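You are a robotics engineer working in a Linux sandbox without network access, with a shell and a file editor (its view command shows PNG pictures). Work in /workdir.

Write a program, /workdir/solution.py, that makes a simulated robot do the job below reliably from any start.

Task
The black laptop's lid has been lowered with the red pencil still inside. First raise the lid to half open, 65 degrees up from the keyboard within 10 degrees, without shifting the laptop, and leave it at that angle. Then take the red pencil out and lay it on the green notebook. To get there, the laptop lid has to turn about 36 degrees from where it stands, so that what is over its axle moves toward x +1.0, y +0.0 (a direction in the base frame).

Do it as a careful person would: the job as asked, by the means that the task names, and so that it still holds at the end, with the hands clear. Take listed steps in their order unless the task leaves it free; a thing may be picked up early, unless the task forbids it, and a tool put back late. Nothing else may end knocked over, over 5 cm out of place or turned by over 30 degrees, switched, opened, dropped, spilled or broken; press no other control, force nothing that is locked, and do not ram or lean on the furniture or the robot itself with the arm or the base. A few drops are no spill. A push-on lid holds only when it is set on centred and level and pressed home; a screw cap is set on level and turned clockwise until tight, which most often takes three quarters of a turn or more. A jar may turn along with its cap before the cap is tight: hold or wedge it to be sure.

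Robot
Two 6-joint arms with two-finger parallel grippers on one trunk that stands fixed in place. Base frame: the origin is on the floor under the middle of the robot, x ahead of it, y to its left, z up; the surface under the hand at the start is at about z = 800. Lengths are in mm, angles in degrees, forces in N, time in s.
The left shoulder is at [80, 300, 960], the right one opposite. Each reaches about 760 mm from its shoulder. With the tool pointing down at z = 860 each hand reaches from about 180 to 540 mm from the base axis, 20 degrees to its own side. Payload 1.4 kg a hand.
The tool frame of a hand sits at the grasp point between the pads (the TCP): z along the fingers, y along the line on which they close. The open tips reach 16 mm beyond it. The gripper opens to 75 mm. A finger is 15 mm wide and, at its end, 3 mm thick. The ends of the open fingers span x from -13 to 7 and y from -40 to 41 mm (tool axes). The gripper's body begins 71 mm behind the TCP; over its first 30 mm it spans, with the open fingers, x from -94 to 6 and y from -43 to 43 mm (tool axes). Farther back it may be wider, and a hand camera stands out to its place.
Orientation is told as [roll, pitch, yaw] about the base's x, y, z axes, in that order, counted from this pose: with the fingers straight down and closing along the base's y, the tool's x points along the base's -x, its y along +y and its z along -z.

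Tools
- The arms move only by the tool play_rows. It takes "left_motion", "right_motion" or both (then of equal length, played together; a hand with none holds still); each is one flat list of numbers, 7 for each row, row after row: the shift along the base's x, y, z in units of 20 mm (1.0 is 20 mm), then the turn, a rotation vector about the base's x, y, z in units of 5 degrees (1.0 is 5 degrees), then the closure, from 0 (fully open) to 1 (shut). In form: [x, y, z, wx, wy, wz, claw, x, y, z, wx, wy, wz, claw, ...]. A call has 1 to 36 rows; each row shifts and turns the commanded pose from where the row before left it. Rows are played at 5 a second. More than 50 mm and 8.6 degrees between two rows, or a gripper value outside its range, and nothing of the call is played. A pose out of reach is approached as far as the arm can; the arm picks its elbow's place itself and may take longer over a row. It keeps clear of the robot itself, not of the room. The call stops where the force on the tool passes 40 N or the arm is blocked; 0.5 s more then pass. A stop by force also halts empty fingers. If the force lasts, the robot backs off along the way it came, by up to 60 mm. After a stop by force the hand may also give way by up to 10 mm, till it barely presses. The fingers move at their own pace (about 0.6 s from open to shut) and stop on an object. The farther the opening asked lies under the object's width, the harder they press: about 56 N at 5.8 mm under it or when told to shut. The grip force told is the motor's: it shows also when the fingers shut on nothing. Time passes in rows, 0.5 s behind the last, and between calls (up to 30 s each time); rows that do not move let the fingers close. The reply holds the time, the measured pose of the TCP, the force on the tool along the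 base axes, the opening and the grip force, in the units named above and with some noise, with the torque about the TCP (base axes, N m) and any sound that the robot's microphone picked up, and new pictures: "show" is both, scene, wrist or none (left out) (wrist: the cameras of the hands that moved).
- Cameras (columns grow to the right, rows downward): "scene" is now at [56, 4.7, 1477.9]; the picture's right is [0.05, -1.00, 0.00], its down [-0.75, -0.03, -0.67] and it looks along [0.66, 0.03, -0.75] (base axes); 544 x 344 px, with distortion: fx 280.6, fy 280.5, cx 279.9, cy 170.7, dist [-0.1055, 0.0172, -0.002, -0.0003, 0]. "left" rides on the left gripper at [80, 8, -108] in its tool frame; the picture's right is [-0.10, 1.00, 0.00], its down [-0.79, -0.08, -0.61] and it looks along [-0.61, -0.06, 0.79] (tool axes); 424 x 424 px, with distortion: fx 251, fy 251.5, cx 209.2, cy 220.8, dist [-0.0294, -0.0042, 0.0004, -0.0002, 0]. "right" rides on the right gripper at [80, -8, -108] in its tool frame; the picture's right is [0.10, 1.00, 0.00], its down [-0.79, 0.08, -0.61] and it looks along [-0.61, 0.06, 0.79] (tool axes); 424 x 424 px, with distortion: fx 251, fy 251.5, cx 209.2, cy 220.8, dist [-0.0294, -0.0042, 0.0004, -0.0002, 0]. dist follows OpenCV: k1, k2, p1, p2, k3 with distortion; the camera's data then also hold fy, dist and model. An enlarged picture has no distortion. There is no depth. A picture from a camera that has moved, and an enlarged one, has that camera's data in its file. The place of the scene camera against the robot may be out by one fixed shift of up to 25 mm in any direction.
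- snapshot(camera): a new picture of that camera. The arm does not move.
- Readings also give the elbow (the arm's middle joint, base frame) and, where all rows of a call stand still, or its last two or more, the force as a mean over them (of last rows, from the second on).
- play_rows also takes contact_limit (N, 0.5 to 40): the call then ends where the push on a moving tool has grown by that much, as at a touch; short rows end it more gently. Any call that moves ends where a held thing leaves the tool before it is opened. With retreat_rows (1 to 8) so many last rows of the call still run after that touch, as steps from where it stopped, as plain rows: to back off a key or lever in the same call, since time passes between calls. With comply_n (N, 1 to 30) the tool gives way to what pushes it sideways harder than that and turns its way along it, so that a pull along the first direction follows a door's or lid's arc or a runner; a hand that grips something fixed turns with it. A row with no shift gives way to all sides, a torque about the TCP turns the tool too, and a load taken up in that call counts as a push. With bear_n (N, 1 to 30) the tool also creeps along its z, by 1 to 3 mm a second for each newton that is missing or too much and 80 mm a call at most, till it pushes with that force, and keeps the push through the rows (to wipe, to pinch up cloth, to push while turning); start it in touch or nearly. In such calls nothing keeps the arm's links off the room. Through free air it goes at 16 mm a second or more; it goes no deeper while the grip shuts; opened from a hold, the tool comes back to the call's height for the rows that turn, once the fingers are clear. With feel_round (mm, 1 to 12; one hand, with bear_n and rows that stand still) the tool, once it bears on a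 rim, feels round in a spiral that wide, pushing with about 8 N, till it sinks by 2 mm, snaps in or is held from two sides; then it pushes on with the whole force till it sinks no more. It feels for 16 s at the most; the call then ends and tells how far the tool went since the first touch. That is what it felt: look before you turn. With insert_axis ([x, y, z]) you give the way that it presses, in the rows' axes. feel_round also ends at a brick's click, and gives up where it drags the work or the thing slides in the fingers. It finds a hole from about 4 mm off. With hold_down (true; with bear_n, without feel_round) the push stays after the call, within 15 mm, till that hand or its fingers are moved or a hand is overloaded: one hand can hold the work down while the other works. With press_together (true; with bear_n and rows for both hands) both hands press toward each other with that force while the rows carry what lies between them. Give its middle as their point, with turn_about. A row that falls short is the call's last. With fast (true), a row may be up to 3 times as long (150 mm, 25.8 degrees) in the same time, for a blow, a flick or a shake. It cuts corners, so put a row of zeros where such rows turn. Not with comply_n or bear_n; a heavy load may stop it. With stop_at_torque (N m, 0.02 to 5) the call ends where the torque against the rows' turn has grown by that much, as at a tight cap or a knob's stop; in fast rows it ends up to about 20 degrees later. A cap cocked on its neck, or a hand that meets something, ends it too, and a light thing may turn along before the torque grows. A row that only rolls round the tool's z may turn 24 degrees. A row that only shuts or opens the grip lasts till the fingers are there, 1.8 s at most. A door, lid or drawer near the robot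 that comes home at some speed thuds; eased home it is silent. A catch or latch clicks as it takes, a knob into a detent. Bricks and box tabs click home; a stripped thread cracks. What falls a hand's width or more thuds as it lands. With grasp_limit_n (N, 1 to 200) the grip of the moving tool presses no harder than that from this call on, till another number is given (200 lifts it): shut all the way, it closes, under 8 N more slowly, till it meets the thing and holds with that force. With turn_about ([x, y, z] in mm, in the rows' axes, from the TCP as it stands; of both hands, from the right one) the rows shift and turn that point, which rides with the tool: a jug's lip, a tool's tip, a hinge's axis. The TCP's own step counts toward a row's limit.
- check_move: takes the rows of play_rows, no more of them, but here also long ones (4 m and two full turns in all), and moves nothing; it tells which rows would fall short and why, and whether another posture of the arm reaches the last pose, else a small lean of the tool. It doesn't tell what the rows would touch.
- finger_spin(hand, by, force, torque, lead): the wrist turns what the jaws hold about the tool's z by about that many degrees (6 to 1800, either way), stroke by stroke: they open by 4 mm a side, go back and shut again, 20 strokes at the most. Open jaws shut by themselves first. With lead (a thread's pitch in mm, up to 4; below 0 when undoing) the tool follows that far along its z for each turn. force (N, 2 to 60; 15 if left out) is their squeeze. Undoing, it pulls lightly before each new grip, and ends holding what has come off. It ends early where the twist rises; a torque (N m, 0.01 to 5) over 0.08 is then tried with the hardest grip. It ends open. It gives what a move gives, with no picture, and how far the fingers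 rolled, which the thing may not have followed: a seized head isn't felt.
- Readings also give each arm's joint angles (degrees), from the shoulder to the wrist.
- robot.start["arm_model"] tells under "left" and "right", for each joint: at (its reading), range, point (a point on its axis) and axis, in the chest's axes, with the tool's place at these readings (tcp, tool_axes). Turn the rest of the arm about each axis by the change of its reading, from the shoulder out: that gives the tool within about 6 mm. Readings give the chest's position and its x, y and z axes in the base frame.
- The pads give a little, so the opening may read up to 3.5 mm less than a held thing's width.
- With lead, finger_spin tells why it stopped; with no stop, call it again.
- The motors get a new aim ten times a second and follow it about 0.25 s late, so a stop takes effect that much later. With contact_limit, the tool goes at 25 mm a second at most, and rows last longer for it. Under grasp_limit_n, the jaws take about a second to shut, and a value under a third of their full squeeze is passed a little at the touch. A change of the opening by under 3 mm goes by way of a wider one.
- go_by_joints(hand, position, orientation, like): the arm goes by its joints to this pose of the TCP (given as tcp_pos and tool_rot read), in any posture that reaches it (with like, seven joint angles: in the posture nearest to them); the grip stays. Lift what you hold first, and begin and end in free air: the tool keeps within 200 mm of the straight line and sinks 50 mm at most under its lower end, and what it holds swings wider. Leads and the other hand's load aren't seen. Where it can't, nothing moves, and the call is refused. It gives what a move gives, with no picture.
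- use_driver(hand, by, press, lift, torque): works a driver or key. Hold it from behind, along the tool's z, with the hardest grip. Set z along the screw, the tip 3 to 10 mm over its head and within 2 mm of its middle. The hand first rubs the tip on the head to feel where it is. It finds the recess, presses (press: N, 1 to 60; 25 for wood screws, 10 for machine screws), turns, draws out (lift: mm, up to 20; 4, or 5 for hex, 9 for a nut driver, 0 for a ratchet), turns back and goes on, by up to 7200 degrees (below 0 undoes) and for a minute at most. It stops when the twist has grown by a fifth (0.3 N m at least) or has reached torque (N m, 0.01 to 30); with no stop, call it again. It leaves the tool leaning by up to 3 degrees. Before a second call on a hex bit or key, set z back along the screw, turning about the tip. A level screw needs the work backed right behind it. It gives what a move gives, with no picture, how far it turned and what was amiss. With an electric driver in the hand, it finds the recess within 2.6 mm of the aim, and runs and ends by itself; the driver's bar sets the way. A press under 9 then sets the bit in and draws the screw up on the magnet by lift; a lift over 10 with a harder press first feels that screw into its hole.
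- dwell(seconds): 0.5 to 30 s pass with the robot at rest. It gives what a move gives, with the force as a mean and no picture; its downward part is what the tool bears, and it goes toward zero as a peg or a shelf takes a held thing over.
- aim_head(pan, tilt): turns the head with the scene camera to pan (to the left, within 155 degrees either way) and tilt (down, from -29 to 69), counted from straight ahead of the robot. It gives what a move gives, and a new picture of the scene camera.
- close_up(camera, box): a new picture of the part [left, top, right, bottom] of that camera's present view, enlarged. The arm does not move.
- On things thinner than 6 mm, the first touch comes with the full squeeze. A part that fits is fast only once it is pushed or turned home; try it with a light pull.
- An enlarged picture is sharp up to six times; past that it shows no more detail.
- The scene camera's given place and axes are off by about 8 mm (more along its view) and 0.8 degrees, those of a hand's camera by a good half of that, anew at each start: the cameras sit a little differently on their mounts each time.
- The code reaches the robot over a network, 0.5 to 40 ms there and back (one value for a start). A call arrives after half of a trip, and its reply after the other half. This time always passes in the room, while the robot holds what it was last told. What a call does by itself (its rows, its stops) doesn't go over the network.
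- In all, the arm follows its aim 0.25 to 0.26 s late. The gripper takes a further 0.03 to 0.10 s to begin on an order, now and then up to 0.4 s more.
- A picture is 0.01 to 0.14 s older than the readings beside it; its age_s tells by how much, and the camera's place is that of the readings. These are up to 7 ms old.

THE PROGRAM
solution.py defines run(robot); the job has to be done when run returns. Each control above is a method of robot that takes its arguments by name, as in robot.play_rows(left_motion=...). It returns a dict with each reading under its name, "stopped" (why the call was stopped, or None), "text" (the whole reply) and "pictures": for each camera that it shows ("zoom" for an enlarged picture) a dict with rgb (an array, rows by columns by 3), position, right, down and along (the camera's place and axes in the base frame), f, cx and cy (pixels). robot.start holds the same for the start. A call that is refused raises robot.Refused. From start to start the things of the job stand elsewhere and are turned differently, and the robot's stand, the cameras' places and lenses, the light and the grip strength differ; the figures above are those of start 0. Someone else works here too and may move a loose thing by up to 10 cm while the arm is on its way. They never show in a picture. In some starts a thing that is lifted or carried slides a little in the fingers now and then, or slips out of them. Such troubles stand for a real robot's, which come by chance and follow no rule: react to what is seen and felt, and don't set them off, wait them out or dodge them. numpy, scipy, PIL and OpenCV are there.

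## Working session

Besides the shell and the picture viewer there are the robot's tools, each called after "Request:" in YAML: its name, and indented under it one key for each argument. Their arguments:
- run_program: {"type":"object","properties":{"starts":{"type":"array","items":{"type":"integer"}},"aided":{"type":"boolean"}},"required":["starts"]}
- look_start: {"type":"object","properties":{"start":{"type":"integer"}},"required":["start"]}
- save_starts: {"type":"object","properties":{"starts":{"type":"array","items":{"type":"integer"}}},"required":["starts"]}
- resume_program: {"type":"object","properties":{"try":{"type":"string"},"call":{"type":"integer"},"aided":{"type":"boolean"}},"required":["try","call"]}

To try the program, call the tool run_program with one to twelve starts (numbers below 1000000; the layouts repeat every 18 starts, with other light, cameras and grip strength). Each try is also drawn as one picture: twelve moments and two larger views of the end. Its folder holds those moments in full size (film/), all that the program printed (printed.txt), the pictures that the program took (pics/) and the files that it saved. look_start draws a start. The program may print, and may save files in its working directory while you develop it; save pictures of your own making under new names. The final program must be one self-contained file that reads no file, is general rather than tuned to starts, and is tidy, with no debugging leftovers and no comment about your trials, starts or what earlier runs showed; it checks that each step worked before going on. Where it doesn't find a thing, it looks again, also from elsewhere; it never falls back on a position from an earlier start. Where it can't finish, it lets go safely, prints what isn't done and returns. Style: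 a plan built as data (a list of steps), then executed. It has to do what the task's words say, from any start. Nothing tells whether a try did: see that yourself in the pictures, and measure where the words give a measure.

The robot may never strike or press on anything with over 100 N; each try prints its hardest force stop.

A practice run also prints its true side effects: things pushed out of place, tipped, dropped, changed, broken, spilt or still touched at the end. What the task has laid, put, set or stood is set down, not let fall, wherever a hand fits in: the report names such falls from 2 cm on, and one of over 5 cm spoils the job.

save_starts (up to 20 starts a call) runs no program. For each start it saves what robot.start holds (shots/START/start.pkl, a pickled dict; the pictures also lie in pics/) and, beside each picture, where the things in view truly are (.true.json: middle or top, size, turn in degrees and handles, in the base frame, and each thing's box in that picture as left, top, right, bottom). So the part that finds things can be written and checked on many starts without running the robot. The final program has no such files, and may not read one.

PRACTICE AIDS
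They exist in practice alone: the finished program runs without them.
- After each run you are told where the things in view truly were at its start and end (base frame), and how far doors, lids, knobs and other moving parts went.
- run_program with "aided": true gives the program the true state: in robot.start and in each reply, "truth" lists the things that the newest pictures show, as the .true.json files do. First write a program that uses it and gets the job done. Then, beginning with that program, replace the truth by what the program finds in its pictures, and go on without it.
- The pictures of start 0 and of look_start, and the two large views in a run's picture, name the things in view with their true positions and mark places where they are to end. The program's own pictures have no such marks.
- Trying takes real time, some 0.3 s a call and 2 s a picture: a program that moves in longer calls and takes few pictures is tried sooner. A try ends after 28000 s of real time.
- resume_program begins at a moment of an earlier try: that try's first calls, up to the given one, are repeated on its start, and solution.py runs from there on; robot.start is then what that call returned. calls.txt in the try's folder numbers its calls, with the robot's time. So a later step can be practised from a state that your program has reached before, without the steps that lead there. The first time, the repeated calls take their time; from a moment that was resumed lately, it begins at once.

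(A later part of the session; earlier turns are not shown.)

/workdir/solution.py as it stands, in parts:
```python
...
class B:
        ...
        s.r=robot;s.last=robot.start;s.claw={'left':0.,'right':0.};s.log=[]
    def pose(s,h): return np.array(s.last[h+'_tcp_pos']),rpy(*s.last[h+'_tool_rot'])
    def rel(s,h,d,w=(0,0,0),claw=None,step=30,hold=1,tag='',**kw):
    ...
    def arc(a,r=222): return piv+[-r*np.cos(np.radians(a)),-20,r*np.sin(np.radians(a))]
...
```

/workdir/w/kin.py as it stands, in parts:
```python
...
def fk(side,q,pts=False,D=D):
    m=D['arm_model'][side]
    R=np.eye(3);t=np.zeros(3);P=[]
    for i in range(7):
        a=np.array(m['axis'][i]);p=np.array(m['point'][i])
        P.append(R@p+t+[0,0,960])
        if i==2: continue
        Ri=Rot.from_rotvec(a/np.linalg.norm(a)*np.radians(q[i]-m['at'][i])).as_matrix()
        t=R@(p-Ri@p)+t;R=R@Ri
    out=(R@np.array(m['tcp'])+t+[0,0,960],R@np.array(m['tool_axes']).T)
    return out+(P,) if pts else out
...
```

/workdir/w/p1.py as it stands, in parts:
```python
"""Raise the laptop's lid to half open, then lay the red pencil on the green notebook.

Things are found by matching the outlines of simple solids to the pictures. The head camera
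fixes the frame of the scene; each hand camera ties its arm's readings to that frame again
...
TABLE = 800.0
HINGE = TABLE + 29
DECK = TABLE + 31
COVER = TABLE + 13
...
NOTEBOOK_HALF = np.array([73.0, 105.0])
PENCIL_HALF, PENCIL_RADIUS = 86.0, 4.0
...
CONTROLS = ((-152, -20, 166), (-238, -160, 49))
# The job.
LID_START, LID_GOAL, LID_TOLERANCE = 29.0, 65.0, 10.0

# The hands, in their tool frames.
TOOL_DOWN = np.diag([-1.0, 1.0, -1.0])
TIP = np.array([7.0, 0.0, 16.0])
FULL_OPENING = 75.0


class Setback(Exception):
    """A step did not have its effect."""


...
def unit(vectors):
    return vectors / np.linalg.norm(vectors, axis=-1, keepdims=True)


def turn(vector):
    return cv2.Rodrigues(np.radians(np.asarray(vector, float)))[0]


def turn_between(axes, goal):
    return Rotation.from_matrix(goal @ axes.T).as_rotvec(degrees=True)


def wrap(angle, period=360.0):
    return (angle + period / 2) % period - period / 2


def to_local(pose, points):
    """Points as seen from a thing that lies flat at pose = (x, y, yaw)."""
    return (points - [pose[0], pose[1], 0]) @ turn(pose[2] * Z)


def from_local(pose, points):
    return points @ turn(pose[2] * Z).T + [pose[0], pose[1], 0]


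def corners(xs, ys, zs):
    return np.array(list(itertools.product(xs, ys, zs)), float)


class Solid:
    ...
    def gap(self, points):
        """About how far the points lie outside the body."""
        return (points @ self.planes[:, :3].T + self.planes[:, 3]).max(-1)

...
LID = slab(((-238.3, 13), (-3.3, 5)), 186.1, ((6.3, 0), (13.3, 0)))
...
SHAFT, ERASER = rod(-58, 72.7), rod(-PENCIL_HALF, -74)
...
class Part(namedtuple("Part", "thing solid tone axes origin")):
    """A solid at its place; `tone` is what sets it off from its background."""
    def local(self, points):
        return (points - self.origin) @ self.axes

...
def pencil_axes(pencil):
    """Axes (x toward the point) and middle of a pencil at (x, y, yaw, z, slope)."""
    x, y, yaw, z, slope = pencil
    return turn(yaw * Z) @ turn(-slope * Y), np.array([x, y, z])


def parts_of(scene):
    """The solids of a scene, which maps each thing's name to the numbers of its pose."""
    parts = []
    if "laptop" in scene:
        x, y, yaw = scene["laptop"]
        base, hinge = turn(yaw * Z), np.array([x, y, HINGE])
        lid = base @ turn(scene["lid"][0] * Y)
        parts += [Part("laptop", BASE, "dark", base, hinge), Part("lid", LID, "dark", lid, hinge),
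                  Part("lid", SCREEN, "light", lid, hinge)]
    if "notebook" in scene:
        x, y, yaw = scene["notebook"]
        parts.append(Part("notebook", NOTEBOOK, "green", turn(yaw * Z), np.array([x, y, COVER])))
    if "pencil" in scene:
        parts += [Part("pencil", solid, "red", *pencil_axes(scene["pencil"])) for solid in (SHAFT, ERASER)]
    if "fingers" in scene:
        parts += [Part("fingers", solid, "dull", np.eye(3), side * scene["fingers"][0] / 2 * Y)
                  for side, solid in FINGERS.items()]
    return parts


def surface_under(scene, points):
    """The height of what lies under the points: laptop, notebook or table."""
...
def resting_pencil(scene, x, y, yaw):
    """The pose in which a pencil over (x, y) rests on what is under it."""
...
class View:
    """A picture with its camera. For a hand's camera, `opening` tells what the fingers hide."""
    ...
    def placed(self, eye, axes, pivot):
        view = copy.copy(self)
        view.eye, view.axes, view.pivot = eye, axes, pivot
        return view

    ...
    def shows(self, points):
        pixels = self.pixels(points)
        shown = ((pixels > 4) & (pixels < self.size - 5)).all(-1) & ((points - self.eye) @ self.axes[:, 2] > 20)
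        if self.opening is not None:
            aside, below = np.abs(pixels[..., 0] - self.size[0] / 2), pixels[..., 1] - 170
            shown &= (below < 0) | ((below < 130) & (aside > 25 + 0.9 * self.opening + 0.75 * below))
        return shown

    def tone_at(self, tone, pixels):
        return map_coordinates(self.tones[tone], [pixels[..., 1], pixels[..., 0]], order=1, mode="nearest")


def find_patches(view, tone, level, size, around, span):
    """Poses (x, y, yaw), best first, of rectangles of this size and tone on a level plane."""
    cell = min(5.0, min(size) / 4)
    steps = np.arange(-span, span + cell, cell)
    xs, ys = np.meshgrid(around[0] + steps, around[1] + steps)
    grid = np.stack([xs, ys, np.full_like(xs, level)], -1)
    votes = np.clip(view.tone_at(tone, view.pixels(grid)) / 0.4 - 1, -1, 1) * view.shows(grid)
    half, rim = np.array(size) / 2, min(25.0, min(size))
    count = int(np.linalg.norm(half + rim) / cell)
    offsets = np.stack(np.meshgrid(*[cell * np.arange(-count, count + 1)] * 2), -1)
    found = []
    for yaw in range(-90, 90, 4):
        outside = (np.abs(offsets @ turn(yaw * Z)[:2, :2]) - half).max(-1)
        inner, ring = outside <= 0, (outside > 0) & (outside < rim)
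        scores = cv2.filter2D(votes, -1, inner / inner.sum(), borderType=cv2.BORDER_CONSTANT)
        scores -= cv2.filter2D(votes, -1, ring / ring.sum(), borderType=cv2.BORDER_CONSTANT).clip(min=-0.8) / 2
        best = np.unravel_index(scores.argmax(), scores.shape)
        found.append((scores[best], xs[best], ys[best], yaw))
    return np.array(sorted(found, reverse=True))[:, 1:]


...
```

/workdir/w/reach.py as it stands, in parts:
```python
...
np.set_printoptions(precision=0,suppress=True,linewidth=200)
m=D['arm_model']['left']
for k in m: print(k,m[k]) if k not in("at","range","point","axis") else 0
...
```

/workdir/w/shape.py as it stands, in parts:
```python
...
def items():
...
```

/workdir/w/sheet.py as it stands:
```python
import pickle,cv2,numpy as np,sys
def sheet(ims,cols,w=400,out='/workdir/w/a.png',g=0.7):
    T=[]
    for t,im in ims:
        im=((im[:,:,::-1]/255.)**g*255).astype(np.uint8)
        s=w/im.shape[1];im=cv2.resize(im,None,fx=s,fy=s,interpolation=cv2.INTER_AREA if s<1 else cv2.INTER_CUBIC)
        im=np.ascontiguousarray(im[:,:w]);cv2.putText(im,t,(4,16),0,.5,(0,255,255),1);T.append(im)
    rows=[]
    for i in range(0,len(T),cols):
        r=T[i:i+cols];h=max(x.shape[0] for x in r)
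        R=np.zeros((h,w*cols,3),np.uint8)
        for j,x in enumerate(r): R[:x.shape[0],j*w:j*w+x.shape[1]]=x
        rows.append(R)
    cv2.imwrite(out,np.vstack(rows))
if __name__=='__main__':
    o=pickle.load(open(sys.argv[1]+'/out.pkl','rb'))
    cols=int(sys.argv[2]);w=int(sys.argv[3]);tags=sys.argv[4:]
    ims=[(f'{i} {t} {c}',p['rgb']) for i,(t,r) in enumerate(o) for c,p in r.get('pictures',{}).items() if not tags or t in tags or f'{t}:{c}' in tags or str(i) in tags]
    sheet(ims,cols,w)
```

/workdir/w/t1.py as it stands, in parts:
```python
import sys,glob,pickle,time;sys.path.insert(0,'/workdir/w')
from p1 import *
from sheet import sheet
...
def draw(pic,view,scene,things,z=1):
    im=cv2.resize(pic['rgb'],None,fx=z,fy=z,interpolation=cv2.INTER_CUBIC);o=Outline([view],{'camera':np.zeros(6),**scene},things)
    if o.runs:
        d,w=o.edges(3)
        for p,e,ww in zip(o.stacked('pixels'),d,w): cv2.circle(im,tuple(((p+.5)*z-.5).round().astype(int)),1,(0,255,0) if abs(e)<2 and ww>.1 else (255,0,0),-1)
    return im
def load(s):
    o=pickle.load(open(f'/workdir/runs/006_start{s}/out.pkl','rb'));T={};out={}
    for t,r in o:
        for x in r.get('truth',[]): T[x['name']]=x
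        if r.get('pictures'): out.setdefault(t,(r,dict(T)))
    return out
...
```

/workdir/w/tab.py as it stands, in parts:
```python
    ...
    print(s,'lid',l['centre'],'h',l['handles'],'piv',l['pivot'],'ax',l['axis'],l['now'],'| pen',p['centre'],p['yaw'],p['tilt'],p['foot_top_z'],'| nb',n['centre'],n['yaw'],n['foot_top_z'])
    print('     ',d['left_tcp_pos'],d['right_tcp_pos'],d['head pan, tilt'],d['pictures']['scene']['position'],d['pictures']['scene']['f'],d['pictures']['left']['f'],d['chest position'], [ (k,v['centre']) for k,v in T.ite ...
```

```bash
cd /workdir; python3 - <<'E'
s=open('w/p1.py').read()
old=s[s.index('def find_patches'):s.index('    half, rim =')]
new='''def find_patch(views, tone, level, size):
    """The pose (x, y, yaw) of the likeliest rectangle of this size and tone on a level plane."""
    cell = min(5.0, min(size) / 4)
    xs, ys = np.meshgrid(*(np.arange(*ends, cell) for ends in WORK_AREA))
    grid = np.stack([xs, ys, np.full_like(xs, level)], -1)
    strength = np.max([np.where(view.shows(grid), view.tone_at(tone, view.pixels(grid)), -np.inf)
                       for view in views], axis=0)
    votes = np.clip(strength / 0.4 - 1, -1, 1) * np.isfinite(strength)
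'''
s=s.replace(old,new).replace("    return np.array(sorted(found, reverse=True))[:, 1:]","    return np.array(max(found)[1:])")
s=s.replace('''LID_START, LID_GOAL, LID_TOLERANCE = 29.0, 65.0, 10.0
''','''LID_START, LID_GOAL, LID_TOLERANCE = 29.0, 65.0, 10.0
WORK_AREA = ((150, 950), (-600, 600))
HEAD_AIMS = ((0, 55), (18, 58), (-18, 58), (0, 42))
PUSH_RADIUS = 220.0
CARRY_HEIGHT = 26.0
GRIP_OPENING = 24.0
MOST_SETBACKS = 8

# How unsure a hand's pose is (three turns, three shifts) after a long, a middling and a short move.
FAR, NEAR, CLOSE = (4, 4, 4, 18, 18, 18), (2.5, 2.5, 2.5, 8, 8, 8), (0.8, 0.8, 0.8, 3, 3, 3)
''')
s=s.replace('''FULL_OPENING = 75.0
''','''FULL_OPENING = 75.0
ELBOW, ELBOW_STRAIGHT = 3, 16.0
''')
open('w/p1.py','w').write(s)
E
cat > w/p2.py <<'E'


# ---------------------------------------------------------------- hands

HAND_HULL = np.vstack([corners((-21, 8), (-18, 18), [-6]), corners((-50, 8), (-32, 32), [-35]),
                       corners((-94, 6), (-43, 43), (-71, -101)), corners((-45, 45), (-45, 45), [-190]),
                       corners((64, 96), (-24, 24), (-92, -124))])


def attitude(pitch, heading, spin=0.0):
    """Tool axes with the fingers leaning by pitch from straight down toward the heading."""
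    return turn(heading * Z) @ turn(-pitch * Y) @ TOOL_DOWN @ turn(spin * Z)


def clearance(scene, tip, axes):
    """The room that the hand, apart from its fingertips, has at this pose."""
    points = tip + (HAND_HULL - TIP) @ axes.T
    lid = next(part for part in parts_of(scene) if part.solid is LID)
    return min((points[:, 2] - surface_under(scene, points)).min(), LID.gap(lid.local(points)).min())


class Hand:
    """One arm. Poses are (fingertip, tool axes) in the frame of the scene."""

    def __init__(self, robot, side):
        self.robot, self.side, self.sign = robot, side, 1 if side == "left" else -1
        self.reply, self.closure, self.parked = robot.start, 0.0, False
        self.mount = np.zeros(3)                          # the camera's offset from its given place
        self.tilt, self.shift = np.eye(3), np.zeros(3)    # from the readings to the scene's frame

    def read(self, name):
        return np.array(self.reply[f"{self.side}_{name}"], float)

    @property
    def read_axes(self):
        return Rotation.from_euler("xyz", self.read("tool_rot"), degrees=True).as_matrix() @ TOOL_DOWN

    @property
    def axes(self):
        return self.tilt @ self.read_axes

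    @property
    def tip(self):
        return self.read("tcp_pos") + self.read_axes @ TIP + self.shift

    @property
    def holding(self):
        return self.closure == 1 and self.read("opening") > 3

    def correct(self, change):
        self.tilt, self.shift = turn(change[:3]) @ self.tilt, self.shift + change[3:]

    def play(self, steps, rest=2, **options):
        """Play (shift, turn) steps, then stand still for some rows."""
        rows = [[*shift / 20, *rotation / 5, self.closure] for shift, rotation in steps]
        rows += [[0] * 6 + [self.closure]] * rest
        for first in range(0, len(rows), 36):
            motion = [float(value) for row in rows[first:first + 36] for value in row]
            self.reply = self.robot.play_rows(**{f"{self.side}_motion": motion}, **options)
            if self.reply["stopped"]:
                raise Setback(f"the {self.side} arm stopped: {self.reply['stopped']}")

    def follow(self, path, pace):
        """Add the steps between the poses of a path to the command, `pace` mm to a row."""
        self.parked, steps = False, []
        for (tip, axes), (next_tip, next_axes) in zip(path, path[1:]):
            shift = next_tip - tip - (next_axes - axes) @ TIP
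            rotation = self.tilt.T @ turn_between(axes, next_axes)
            count = int(max(np.linalg.norm(shift) / pace, np.linalg.norm(rotation) / 6)) + 1
            steps += [(shift / count, rotation / count)] * count
        self.play(steps)

    def nudge(self, shift, pace=10.0):
        self.follow([(self.tip, self.axes), (self.tip + shift, self.axes)], pace)

    def go(self, tip, axes, pace=40.0, within=8.0, via=()):
        """Go to a pose, and make up for what the soft arm falls short of it."""
        for _ in range(3):
            self.follow([(self.tip, self.axes), *via, (tip, axes)], pace)
            via = ()
            miss = np.linalg.norm(tip - self.tip)
            if miss < within:
                return
        if miss > 25:
            raise Setback(f"the {self.side} hand ends {miss:.0f} mm from its aim")

    def open_to(self, opening):
        self.closure = 1 - opening / FULL_OPENING
        self.play([], rest=4)

    def park(self):
        self.go(np.array([220, 470 * self.sign, TABLE + 150]), attitude(0, 25 * self.sign), within=25)
        self.parked = True

    def touch_down(self, goal):
        """Lower the fingertips in small steps to the goal, or till they bear lightly on something."""
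        stalled = 0.0
        for _ in range(40):
            height = self.tip[2] - goal[2]
            if height < -1.5 or stalled > 6 + 2.5 * np.clip(height - 1, 0, 5):
                break
            drop = np.clip(height / 3, 2, 5)
            aside = (goal - self.tip) * [0.5, 0.5, 0] * (height > 3)
            self.nudge(aside - drop * Z, pace=2.5)
            sunk = height - (self.tip[2] - goal[2])
            stalled = 0.0 if sunk > 0.6 * drop else stalled + drop - sunk
        if stalled > 8:
            self.nudge((stalled - 6) * Z)
        if height > 6:
            raise Setback(f"the fingers meet something {height:.0f} mm too high")

    def tool_view(self):
        """The view of the hand's camera in the last reply, in the tool frame."""
        view, axes = View(self.reply["pictures"][self.side]), self.read_axes
        return view.placed((view.eye - self.read("tcp_pos")) @ axes + self.mount, axes.T @ view.axes, TIP)

    def look(self):
        """A new view of the hand's camera, in the frame of the scene."""
        self.play([], show="wrist")
        view = self.tool_view()
        view.opening = self.read("opening")
        return view.placed(self.tip + self.axes @ (view.eye - TIP), self.axes @ view.axes, self.tip)

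    def find_fingertips(self):
        """Draw the open hand back, and tell from its own fingertips where its camera sits."""
        views = []
        for shift in ([-50, 0, 10], [0, 40 * self.sign, 20], [0, 40 * self.sign, 20], [0, 0, 40]):
            self.nudge(np.array(shift, float), pace=30)
            self.play([], show="wrist")
            views = views[-1:] + [self.tool_view()]
            fitted, seen = match(views, {"fingers": [self.read("opening")]}, ["fingers"],
                                 {"camera": (0, 0, 0, 5, 5, 5)}, reach=5)
            if len(views) > 1 and seen["fingers"] > 0.6:
                self.mount = self.mount + fitted["camera"][3:]
                return
        raise Setback(f"the {self.side} camera does not show its fingertips")

    def margin(self, tip, axes):
        """The degrees that the joints keep from their limits at a pose; below 0 it is out of reach."""
        start = self.robot.start
        model = {name: np.array(value, float) for name, value in start["arm_model"][self.side].items()}
        chest = np.array(start["chest axes"])
        goal, goal_axes = chest @ (tip - self.shift - axes @ TIP - start["chest position"]), chest @ axes
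        angles = model["at"].copy()
        for _ in range(20):
            rotation, shift, lines = np.eye(3), np.zeros(3), []
            for point, axis, angle in zip(model["point"], model["axis"], angles - model["at"]):
                lines.append((rotation @ point + shift, rotation @ axis))
                rotation = rotation @ turn(axis * angle)
                shift = lines[-1][0] - rotation @ point
            tcp = rotation @ model["tcp"] + shift
            miss = np.r_[goal - tcp, 3 * turn_between(rotation @ model["tool_axes"].T, goal_axes)]
            if np.linalg.norm(miss) < 0.5:
                break
            points, directions = np.array(lines).transpose(1, 0, 2)
            slopes = np.hstack([np.radians(np.cross(directions, tcp - points)), 3 * directions])
            angles += np.linalg.solve(slopes @ slopes.T + 0.1 * np.eye(len(angles)), slopes @ miss).clip(-20, 20)
        low, high = model["range"].T
        low[ELBOW] = ELBOW_STRAIGHT
        return np.minimum(angles - low, high - angles)[high > low].min() - np.linalg.norm(miss)


# ---------------------------------------------------------------- the job

class Grip(namedtuple("Grip", "hand along way pitch")):
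    """The hand takes the pencil `along` mm from its middle, facing its point (way 1) or eraser (-1)."""

    def pose(self, pencil):
        """The hand's pose with the fingertips level with the pencil's underside."""
        axes, middle = pencil_axes(pencil)
        return (middle + axes @ [self.along, 0, -PENCIL_RADIUS],
                axes @ attitude(self.pitch, 0 if self.way > 0 else 180))


def on_controls(scene, point, margin=16.0):
    x, y, _ = to_local(scene["laptop"], point)
    return any(first - margin < x < last + margin and abs(y) < half + margin for first, last, half in CONTROLS)


class Job:
    """What is known of the scene, and the steps that work on it."""

    def __init__(self, robot):
        self.robot, self.scene, self.grip = robot, {}, None
        self.hands = [Hand(robot, side) for side in ("left", "right")]
        self.head_error, self.head_view, self.laptop_home = np.zeros(6), None, None

    # Looking

    def head_views(self):
        """Views of the head camera: first the usual one, then from other aims."""
        for pan, tilt in HEAD_AIMS:
            self.head_view = View(self.robot.aim_head(pan=pan, tilt=tilt)["pictures"]["scene"])
            yield self.head_view.moved(self.head_error)

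    def close_up(self, points):
        """An enlarged view of the head camera round these points."""
        pixels, size = self.head_view.moved(self.head_error).pixels(points), self.head_view.size
        low = np.clip(pixels.min(0) - 10, 0, size - 40)
        high = np.clip(pixels.max(0) + 10, low + 40, size)
        reply = self.robot.close_up(camera="scene", box=[int(value) for value in (*low, *high)])
        return View(reply["pictures"]["zoom"]).moved(self.head_error)

    def laptop_close_up(self, laptop):
        points = np.vstack([corners((-260, 10), (-200, 200), [TABLE]), corners([-70], (-200, 200), [HINGE + 230])])
        return self.close_up(from_local(laptop, points))

    def flat_close_up(self, pose, half):
        return self.close_up(np.array([pose[0], pose[1], 0]) + corners((-half, half), (-half, half), [COVER]))

    def adopt(self, fitted, *names):
        self.scene.update({name: fitted[name] for name in names})

    def register(self, hand, unsure, things, spread=None):
        """Tie the hand to the scene by a new picture, if the first of the things shows well in it."""
        fitted, seen = match([hand.look()], self.scene, things, {"camera": unsure, **(spread or {})})
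        if seen[things[0]] < 0.5:
            return False
        hand.correct(fitted["camera"])
        self.adopt(fitted, *(spread or {}))
        return True

    def measure_lid(self, guesses, laptop_spread):
        """Update the lid's angle and the laptop's place from the head camera; False if they don't show."""
        view = self.laptop_close_up(self.scene["laptop"])
        fits = [match([view], {**self.scene, "lid": [guess]}, ["laptop", "lid"],
                      {"lid": [8], "laptop": laptop_spread}) for guess in guesses]
        fitted, seen = max(fits, key=lambda fit: fit[1]["lid"])
        if seen["lid"] < 0.45:
            return False
        self.adopt(fitted, "laptop", "lid")
        return True

    def find_notebook(self):
        for view in self.head_views():
            guess = find_patch([view], "green", COVER, 2 * NOTEBOOK_HALF)
            fitted, seen = match([self.flat_close_up(guess, 140)], {"notebook": guess}, ["notebook"],
                                 {"notebook": (8, 8, 4)})
            if seen["notebook"] > 0.5:
                return self.adopt(fitted, "notebook")
        raise Setback("the notebook is not to be seen")

    def find_pencil(self):
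        for view in self.head_views():
            guess = find_patch([view], "red", COVER, (130, 8))
            view, fits = self.flat_close_up(guess, 120), []
            for level in (DECK, COVER, TABLE):
                x, y, yaw = find_patch([view], "red", level + PENCIL_RADIUS, (130, 8))
                for heading in (yaw, yaw + 180):
                    pencil = resting_pencil(self.scene, *from_local((x, y, heading), -7 * X)[:2], heading)
                    if abs(pencil[3] - PENCIL_RADIUS - level) < 10:
                        fits.append(match([view], {"pencil": pencil}, ["pencil", "eraser"],
                                          {"pencil": (4, 4, 2, 0, 0)}, reach=6))
            fits = [(sum(seen.values()), tuple(fitted["pencil"])) for fitted, seen in fits if seen["pencil"] > 0.6]
            if fits:
                self.scene["pencil"] = resting_pencil(self.scene, *max(fits)[1][:3])
                return
        raise Setback("the pencil is not to be seen")

    # Choosing

    def ease(self, hand, tip, axes):
        """A score for a pose: 30 if the arm has ample reach and room, below 0 if it can't be taken."""
        room = 3 * clearance(self.scene, tip, axes)
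        return room if room < 0 else min(30, room, hand.margin(tip, axes))

    def choose_place(self, grip):
        """The ease and pose of the best way to lay the pencil on the middle of the notebook."""
        x, y, yaw = self.scene["notebook"]
        options = []
        for askew in range(-180, 180, 15):
            pose = grip.pose((x, y, yaw + 90 + askew, COVER + PENCIL_RADIUS, 0))
            if pose[1][0, 2] > -0.2:
                ease = self.ease(grip.hand, *pose)
                options.append((ease - 0.25 * abs(wrap(askew, 180)) * (ease > 0) - 100 * (ease <= 0), ease, pose))
        return max(options, key=lambda option: option[0])[1:]

    def choose_grip(self):
        """The grip near the pencil's middle, off the controls, that best suits taking and laying it."""
        options = []
        for hand, pitch in itertools.product(self.hands, (42, 30)):
            laying, _ = self.choose_place(Grip(hand, 0, 1, pitch))
            for along, way in itertools.product((-8, 10, -28, 30, -50, 50), (1, -1)):
                grip = Grip(hand, along, way, pitch)
                tip, axes = grip.pose(self.scene["pencil"])
                ease = min(laying, self.ease(hand, tip, axes))
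                if ease > 0:
                    flaws = 0.2 * abs(along) + 15 * on_controls(self.scene, tip) + 0.3 * (42 - pitch)
                    options.append((ease - flaws, grip))
        if not options:
            raise Setback("no hand can take the pencil and reach the notebook with it")
        return max(options, key=lambda option: option[0])[1]

    # Steps

    def clear_view(self):
        for hand in self.hands:
            hand.find_fingertips()
            hand.park()

    def find_laptop(self):
        things, camera = ["laptop", "lid"], (0.8, 0.8, 0, 0, 0, 15)
        for view in self.head_views():
            patch = find_patch([view], "dark", DECK, (260, 400))
            guess = {"laptop": [*from_local(patch, 125 * X)[:2], patch[2]], "lid": [LID_START]}
            spread = {"laptop": (20, 20, 6), "lid": [4], "camera": camera}
            rough, _ = match([view], guess, things, spread, reach=8)
            fitted, seen = match([self.laptop_close_up(rough["laptop"])], rough, things,
                                 {**spread, "laptop": (6, 6, 1.5)}, reach=8)
            if min(seen.values()) > 0.55:
                self.adopt(fitted, *things)
                self.head_error, self.laptop_home = fitted["camera"], fitted["laptop"]
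                return
        raise Setback("the laptop is not to be seen")

    def survey_laptop(self):
        guesses = (self.scene["lid"][0], LID_START + 10, LID_GOAL - 10)
        if not any(self.measure_lid(guesses, (5, 5, 1.5)) for _ in self.head_views()):
            raise Setback("the lid is not to be seen")

    def raise_lid(self):
        """Slide the shut fingers under the lid's edge and lead it up along its arc."""
        laptop = self.scene["laptop"]
        hand = self.hands[0 if laptop[1] > 0 else 1]
        axes = attitude(75, laptop[2], 90 * hand.sign)

        def on_arc(angle):
            return from_local(laptop, turn(angle * Y) @ [-PUSH_RADIUS, 20 * hand.sign, 0] + HINGE * Z)

        def sweep(first, last):
            hand.follow([(on_arc(angle), axes) for angle in np.linspace(first, last, 8)], pace=6)

        angle = self.scene["lid"][0] - 7
        outside = on_arc(angle) - 50 * axes[:, 2]
        hand.open_to(0)
        hand.go(from_local(laptop, np.array([-330, 20 * hand.sign, HINGE + 240])), attitude(25, laptop[2]))
        if not self.register(hand, FAR, ["laptop", "lid"]):
            raise Setback("the hand's camera does not show the laptop")
        for other in self.hands:
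            other.shift = hand.shift
        hand.go(outside, axes)
        if not self.register(hand, NEAR, ["lid", "laptop"]):
            raise Setback("the hand's camera does not show the lid")
        hand.go(outside, axes)
        hand.go(on_arc(angle), axes, pace=15)
        goal = LID_GOAL - 6
        while goal > angle + 1.5:
            sweep(angle, goal)
            angle = goal
            x, _, z = to_local(laptop, hand.tip)
            if not self.measure_lid([np.degrees(np.arctan2(z - HINGE, -x))], (0, 0, 0)):
                break
            goal = min(angle + LID_GOAL - self.scene["lid"][0], LID_GOAL + 12)
        sweep(angle, angle - 12)
        hand.nudge(-90 * turn(laptop[2] * Z)[:, 0], pace=30)
        hand.park()

    def check_lid(self):
        self.survey_laptop()
        angle = self.scene["lid"][0]
        if abs(angle - LID_GOAL) > LID_TOLERANCE - 3:
            raise Setback(f"the lid stands at {angle:.0f} degrees")

    def take_pencil(self):
        """Close in on the pencil, looking at each height, and pinch it where it lies."""
        grip = self.grip = self.choose_grip()
        hand = grip.hand
        hand.open_to(GRIP_OPENING)
        for back, height, steeper, unsure, pencil_spread in (
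                (70, 140, 12, FAR, 8), (20, 60, 0, NEAR, 4), (0, 18, 0, CLOSE, 2)):
            tip, axes = grip.pose(self.scene["pencil"])
            hand.go(tip - back * unit(axes[:, 2] * [1, 1, 0]) + height * Z, axes @ turn(steeper * Y),
                    pace=height / 3, within=max(3, height / 10))
            if not self.register(hand, unsure, ["pencil", "eraser", "laptop", "lid", "notebook"],
                                 {"pencil": (pencil_spread, pencil_spread, 1.5, 0, 0)}):
                raise Setback("the pencil is not where it was seen")
        tip, axes = grip.pose(self.scene["pencil"])
        hand.go(tip + 12 * Z, axes, pace=5, within=3)
        hand.touch_down(tip + 2.5 * Z * on_controls(self.scene, tip))
        hand.open_to(0)
        self.check_hold()
        hand.go(hand.tip + CARRY_HEIGHT * Z, axes, pace=6, within=6)
        self.check_hold()

    def check_hold(self):
        if not self.grip.hand.holding:
            raise Setback("the pencil is not in the fingers")

    def carry(self, tip, axes):
        """Take the pencil to above this pose, just high enough to clear what is still to pass."""
        hand = self.grip.hand
        shares = np.linspace(0, 1, 9)
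        tips = hand.tip + shares[:, None] * (tip - hand.tip)
        attitudes = [turn(share * turn_between(hand.axes, axes)) @ hand.axes for share in shares]
        swept = corners((-130, -65, 0, 65, 130), (-25, 25), [0])
        ground = [surface_under(self.scene, from_local((*at[:2], np.degrees(np.arctan2(a[1, 2], a[0, 2]))), swept)).max()
                  for at, a in zip(tips, attitudes)]
        tips[:, 2] = np.maximum.accumulate(ground[::-1])[::-1] + CARRY_HEIGHT
        hand.go(tips[-1], axes, pace=15, within=6, via=list(zip(tips, attitudes))[:-1])
        self.check_hold()

    def lay_pencil(self):
        """Carry the pencil over the notebook, see that it is still there, and set the pencil down."""
        hand = self.grip.hand
        for _ in range(4):
            ease, (tip, axes) = self.choose_place(self.grip)
            if ease <= 0:
                raise Setback("the notebook is out of this hand's reach")
            self.carry(tip, axes)
            if not self.register(hand, NEAR, ["notebook", "laptop", "lid"], {"notebook": (6, 6, 3)}):
                views = [next(self.head_views()), hand.look()]
                self.scene["notebook"] = find_patch(views, "green", COVER, 2 * NOTEBOOK_HALF)
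            elif np.linalg.norm((self.scene["notebook"] - hand.tip)[:2]) < abs(self.grip.along) + 30:
                break
        else:
            raise Setback("the notebook is not where it was seen")
        _, (tip, axes) = self.choose_place(self.grip)
        hand.go(tip + 14 * Z, axes, pace=6, within=5)
        self.check_hold()
        self.set_down(hand, tip + 1.5 * Z)
        hand.park()

    def set_down(self, hand, goal):
        try:
            hand.touch_down(goal)
        finally:
            hand.open_to(GRIP_OPENING)
            hand.nudge(50 * Z)

    def check_pencil(self):
        self.find_notebook()
        self.find_pencil()
        axes, middle = pencil_axes(self.scene["pencil"])
        ends = to_local(self.scene["notebook"], middle + np.outer((-0.7, 0.7), PENCIL_HALF * axes[:, 0]))
        if (np.abs(ends[:, :2]) > NOTEBOOK_HALF).any():
            raise Setback("the pencil does not lie well on the notebook")

    def check_laptop(self):
        self.check_lid()
        moved = np.linalg.norm((self.scene["laptop"] - self.laptop_home)[:2])
        if moved > 10:
            raise Setback(f"the laptop has shifted by {moved:.0f} mm")

    def withdraw(self):
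        """Set down what is held, back the hands out the way they point, and park them."""
        for hand in self.hands:
            moves = [lambda: hand.nudge(-60 * hand.axes[:, 2], pace=15), hand.park]
            if hand.holding:
                ground = surface_under(self.scene, hand.tip[None])[0]
                moves.insert(0, lambda: self.set_down(hand, np.array([*hand.tip[:2], ground + 2])))
            for move in [] if hand.parked else moves:
                try:
                    move()
                except (Setback, self.robot.Refused) as trouble:
                    print(f"While withdrawing: {trouble}")


Step = namedtuple("Step", "name action retry_from")

PLAN = [
    Step("clear the view", Job.clear_view, None),
    Step("find the laptop", Job.find_laptop, "find the laptop"),
    Step("measure the lid", Job.survey_laptop, "measure the lid"),
    Step("raise the lid", Job.raise_lid, "measure the lid"),
    Step("check the lid", Job.check_lid, "raise the lid"),
    Step("find the notebook", Job.find_notebook, "find the notebook"),
    Step("find the pencil", Job.find_pencil, "find the notebook"),
    Step("take the pencil", Job.take_pencil, "find the notebook"),
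    Step("lay the pencil on the notebook", Job.lay_pencil, "find the notebook"),
    Step("check the pencil", Job.check_pencil, "find the notebook"),
    Step("check the laptop", Job.check_laptop, None),
]


def run(robot):
    job, names = Job(robot), [step.name for step in PLAN]
    index = setbacks = 0
    while index < len(PLAN):
        step = PLAN[index]
        try:
            step.action(job)
            index += 1
        except (Setback, robot.Refused) as trouble:
            print(f"Could not {step.name}: {trouble}.")
            job.withdraw()
            setbacks += 1
            if step.retry_from is None or setbacks > MOST_SETBACKS:
                print("Not done: " + "; ".join(names[index:]) + ".")
                return
            index = names.index(step.retry_from)
    print(f"Done: the lid stands at {job.scene['lid'][0]:.0f} degrees and the pencil lies on the notebook.")
E
python3 - <<'E'
s=open('/workdir/w/p1.py').read()
s=s.replace('''        parts += [Part("pencil", solid, "red", *pencil_axes(scene["pencil"])) for solid in (SHAFT, ERASER)]
''','''        place = pencil_axes(scene["pencil"])
        parts += [Part("pencil", SHAFT, "red", *place), Part("eraser", ERASER, "red", *place)]
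''')
open('/workdir/w/core.py','w').write(s+open('/workdir/w/p2.py').read())
E
rm w/p1.py w/p2.py; sed -i 's/from p1 import/from core import/' w/t1.py
cat > w/dev.py <<'E'


# ======== practice-only recorder
import pickle, sys, time, traceback
np.set_printoptions(precision=1, suppress=True, linewidth=220)
_LOG, _REC, _TRUTH = open('log.txt', 'w'), [], {}
def _log(*a): print(*a, file=_LOG, flush=True)
_vinit = View.__init__
def _vi(self, picture, *a, **k):
    _vinit(self, picture, *a, **k); self.picture = picture
View.__init__ = _vi
_match = match
def match(views, scene, things, spread, reach=14.0):
    t0 = time.process_time()
    fitted, seen = _match(views, scene, things, spread, reach)
    f = sys._getframe(1); tag = f.f_code.co_name
    if tag == 'register': tag = 'reg:' + f.f_back.f_code.co_name
    _log('M', len(_REC), tag, {k: round(float(v), 2) for k, v in seen.items()}, *[f'{k} {fitted[k]}' for k in spread], round(time.process_time() - t0, 1))
    _REC.append(dict(tag=tag, views=[dict(picture=v.picture, eye=v.eye, axes=v.axes, pivot=v.pivot, opening=v.opening) for v in views], scene=dict(scene), things=things, spread=spread, reach=reach, fitted=fitted, seen=seen, truth=dict(_TRUTH)))
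    return fitted, seen
_play = Hand.play
def _pl(self, steps, rest=2, **o):
    f = sys._getframe(1); names = []
    while f and f.f_code.co_name != 'run': names.append(f.f_code.co_name); f = f.f_back
    before = self.tip
    try: _play(self, steps, rest, **o)
    finally:
        for x in self.reply.get('truth', []): _TRUTH[x['name']] = x
        _log('P', self.side[0], '<'.join(n for n in names if n not in ('follow', 'nudge')), self.reply['t'], 'cmd', sum((s for s, _ in steps), np.zeros(3)), 'got', self.tip - before, 'tip', self.tip,
             'rpy', Rotation.from_matrix(self.axes @ TOOL_DOWN).as_euler('xyz', degrees=True), 'F', self.read('ft_force'), 'op', self.read('opening'), self.reply['stopped'] or '')
Hand.play = _pl
_cg = Job.choose_grip
def _cg2(self):
    g = _cg(self); _log('G', g.hand.side, g[1:], self.scene); return g
Job.choose_grip = _cg2
#HOOK
_run = run
def run(robot):
    try: _run(robot)
    except Exception: print(traceback.format_exc()[-900:])
    pickle.dump(_REC, open('rec.pkl', 'wb'))
E
cat > w/build.sh <<'E'
cd /workdir
if [ "$1" = final ]; then cp w/core.py solution.py; else (cat w/core.py; if [ -n "$1" ]; then sed "/#HOOK/r w/$1" w/dev.py; else cat w/dev.py; fi) > solution.py; fi
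python3 -c "import ast;ast.parse(open('/workdir/solution.py').read())"
E
cat > w/show.py <<'E'
import sys,pickle,glob;sys.path.insert(0,'/workdir/w')
from core import *
from t1 import draw
from sheet import sheet
np.set_printoptions(precision=1,suppress=True,linewidth=200)
def view(d):
    v=View(d['picture']).placed(d['eye'],d['axes'],d['pivot']);v.opening=d['opening'];return v
def rec(run): return pickle.load(open(glob.glob(f'/workdir/runs/{run}/rec.pkl')[0],'rb'))
if __name__=='__main__':
    ims=[]
    for a in sys.argv[3:]:
        run,ids=a.split(':');R=rec(run)
        for i in map(int,ids.split(',')):
            r=R[i];d=r['views'][-1];ims.append((f"{run} {i} {r['tag']}",draw(d['picture'],view(d),r['fitted'],r['things'],2)))
    sheet(ims,int(sys.argv[1]),int(sys.argv[2]))
E
bash w/build.sh
```

```text
(no output)
```

Request:
run_program:
  starts: [3]

```text
start 3: the program ran to its end; ended at 135 s after 83 calls; force stops 0; side effects: none; picture: runs/007_start3/film.png
truly, at the start (base frame, mm): laptop lid middle [567.0, -160.0, 896.0], turned to 29.0 degrees (shut 0.0, open 130.0); pencil middle [480.0, -88.0, 834.0], turned 0.0 degrees; notebook middle [431.0, 207.0, 806.0], turned 155.0 degrees; touchpad menu button middle [442.0, -184.0, 831.0], slid to -0.0 (shut 0.0, open 1.0); touchpad click button middle [442.0, -136.0, 830.0], slid to -0.0 (shut 0.0, open 1.0); touchpad middle [479.0, -160.0, 830.0], slid to -0.0 (shut 0.0, open 0.0); down arrow key middle [530.0, -291.0, 831.0], slid to -0.0 (shut 0.0, open 2.0); right arrow key middle [530.0, -311.0, 831.0], slid to -0.0 (shut 0.0, open 2.0); left arrow key middle [530.0, -272.0, 831.0], slid to -0.0 (shut 0.0, open 2.0); second control key middle [530.0, -251.0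, 831.0], slid to -0.0 (shut 0.0, open 2.0); menu key middle [530.0, -229.0, 831.0], slid to -0.0 (shut 0.0, open 2.0); second alt key middle [530.0, -209.0, 830.0], slid to -0.0 (shut 0.0, open 2.0); up arrow key middle [550.0, -291.0, 831.0], slid to -0.0 (shut 0.0, open 2.0); end key middle [550.0, -311.0, 831.0], slid to -0.0 (shut 0.0, open 2.0); second shift key middle [550.0, -265.0, 831.0], slid to -0.0 (shut 0.0, open 2.0); slash key middle [550.0, -239.0, 831.0], slid to -0.0 (shut 0.0, open 2.0)
truly, at the end (base frame, mm): laptop lid middle [632.0, -160.0, 947.0], turned to 68.2 degrees (shut 0.0, open 130.0); pencil middle [424.0, 205.0, 817.0], turned 50.0 degrees; notebook middle [431.0, 208.0, 806.0], turned 155.0 degrees; right arrow key middle [530.0, -311.0, 831.0], slid to -0.0 (shut 0.0, open 2.0); down arrow key middle [530.0, -291.0, 831.0], slid to -0.0 (shut 0.0, open 2.0); end key middle [550.0, -311.0, 831.0], slid to -0.0 (shut 0.0, open 2.0); touchpad menu button middle [442.0, -184.0, 831.0], slid to -0.0 (shut 0.0, open 1.0); left arrow key middle [530.0, -272.0, 831.0], slid to -0.0 (shut 0.0, open 2.0); up arrow key middle [550.0, -291.0, 831.0], slid to -0.0 (shut 0.0, open 2.0); second control key middle [530.0, -251.0, 831.0], slid to -0.0 (shut 0.0, open 2.0); page down key middle [569.0, -311.0, 831.0], slid to -0.0 (shut 0.0, open 2.0); second shift key middle [550.0, -265.0, 831.0], slid to -0.0 (shut 0.0, open 2.0); menu key middle [530.0, -229.0, 831.0], slid to -0.0 (shut 0.0, open 2.0); memory card middle [610.0, -394.0, 821.0], turned 0.0 degrees; enter key middle [569.0, -280.0, 831.0], slid to -0.0 (shut 0.0, open 2.0); page up key middle [588.0, -311.0, 831.0], slid to -0.0 (shut 0.0, open 2.0)
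truly, parts that move: laptop lid turns from 0 (shut) to 130 (open) degrees: 29 at the start, 29 to 68.3 on the way, 68.2 at the end; touchpad menu button slides from 0 (shut) to 1 (open) mm: -0 at the start, -0 to -0 on the way, -0 at the end; touchpad click button slides from 0 (shut) to 1 (open) mm: -0 at the start, -0 to -0 on the way, -0 at the end; touchpad slides from 0 (shut) to 0 (open) mm: -0 at the start, -0 to -0 on the way, -0 at the end; down arrow key slides from 0 (shut) to 2 (open) mm: -0 at the start, -0 to -0 on the way, -0 at the end; right arrow key slides from 0 (shut) to 2 (open) mm: -0 at the start, -0 to -0 on the way, -0 at the end; left arrow key slides from 0 (shut) to 2 (open) mm: -0 at the start, -0 to -0 on the way, -0 at the end; second control key slides from 0 (shut) to 2 (open) mm: -0 at the start, -0 to -0 on the way, -0 at the end
Done: the lid stands at 68 degrees and the pencil lies on the notebook.
```

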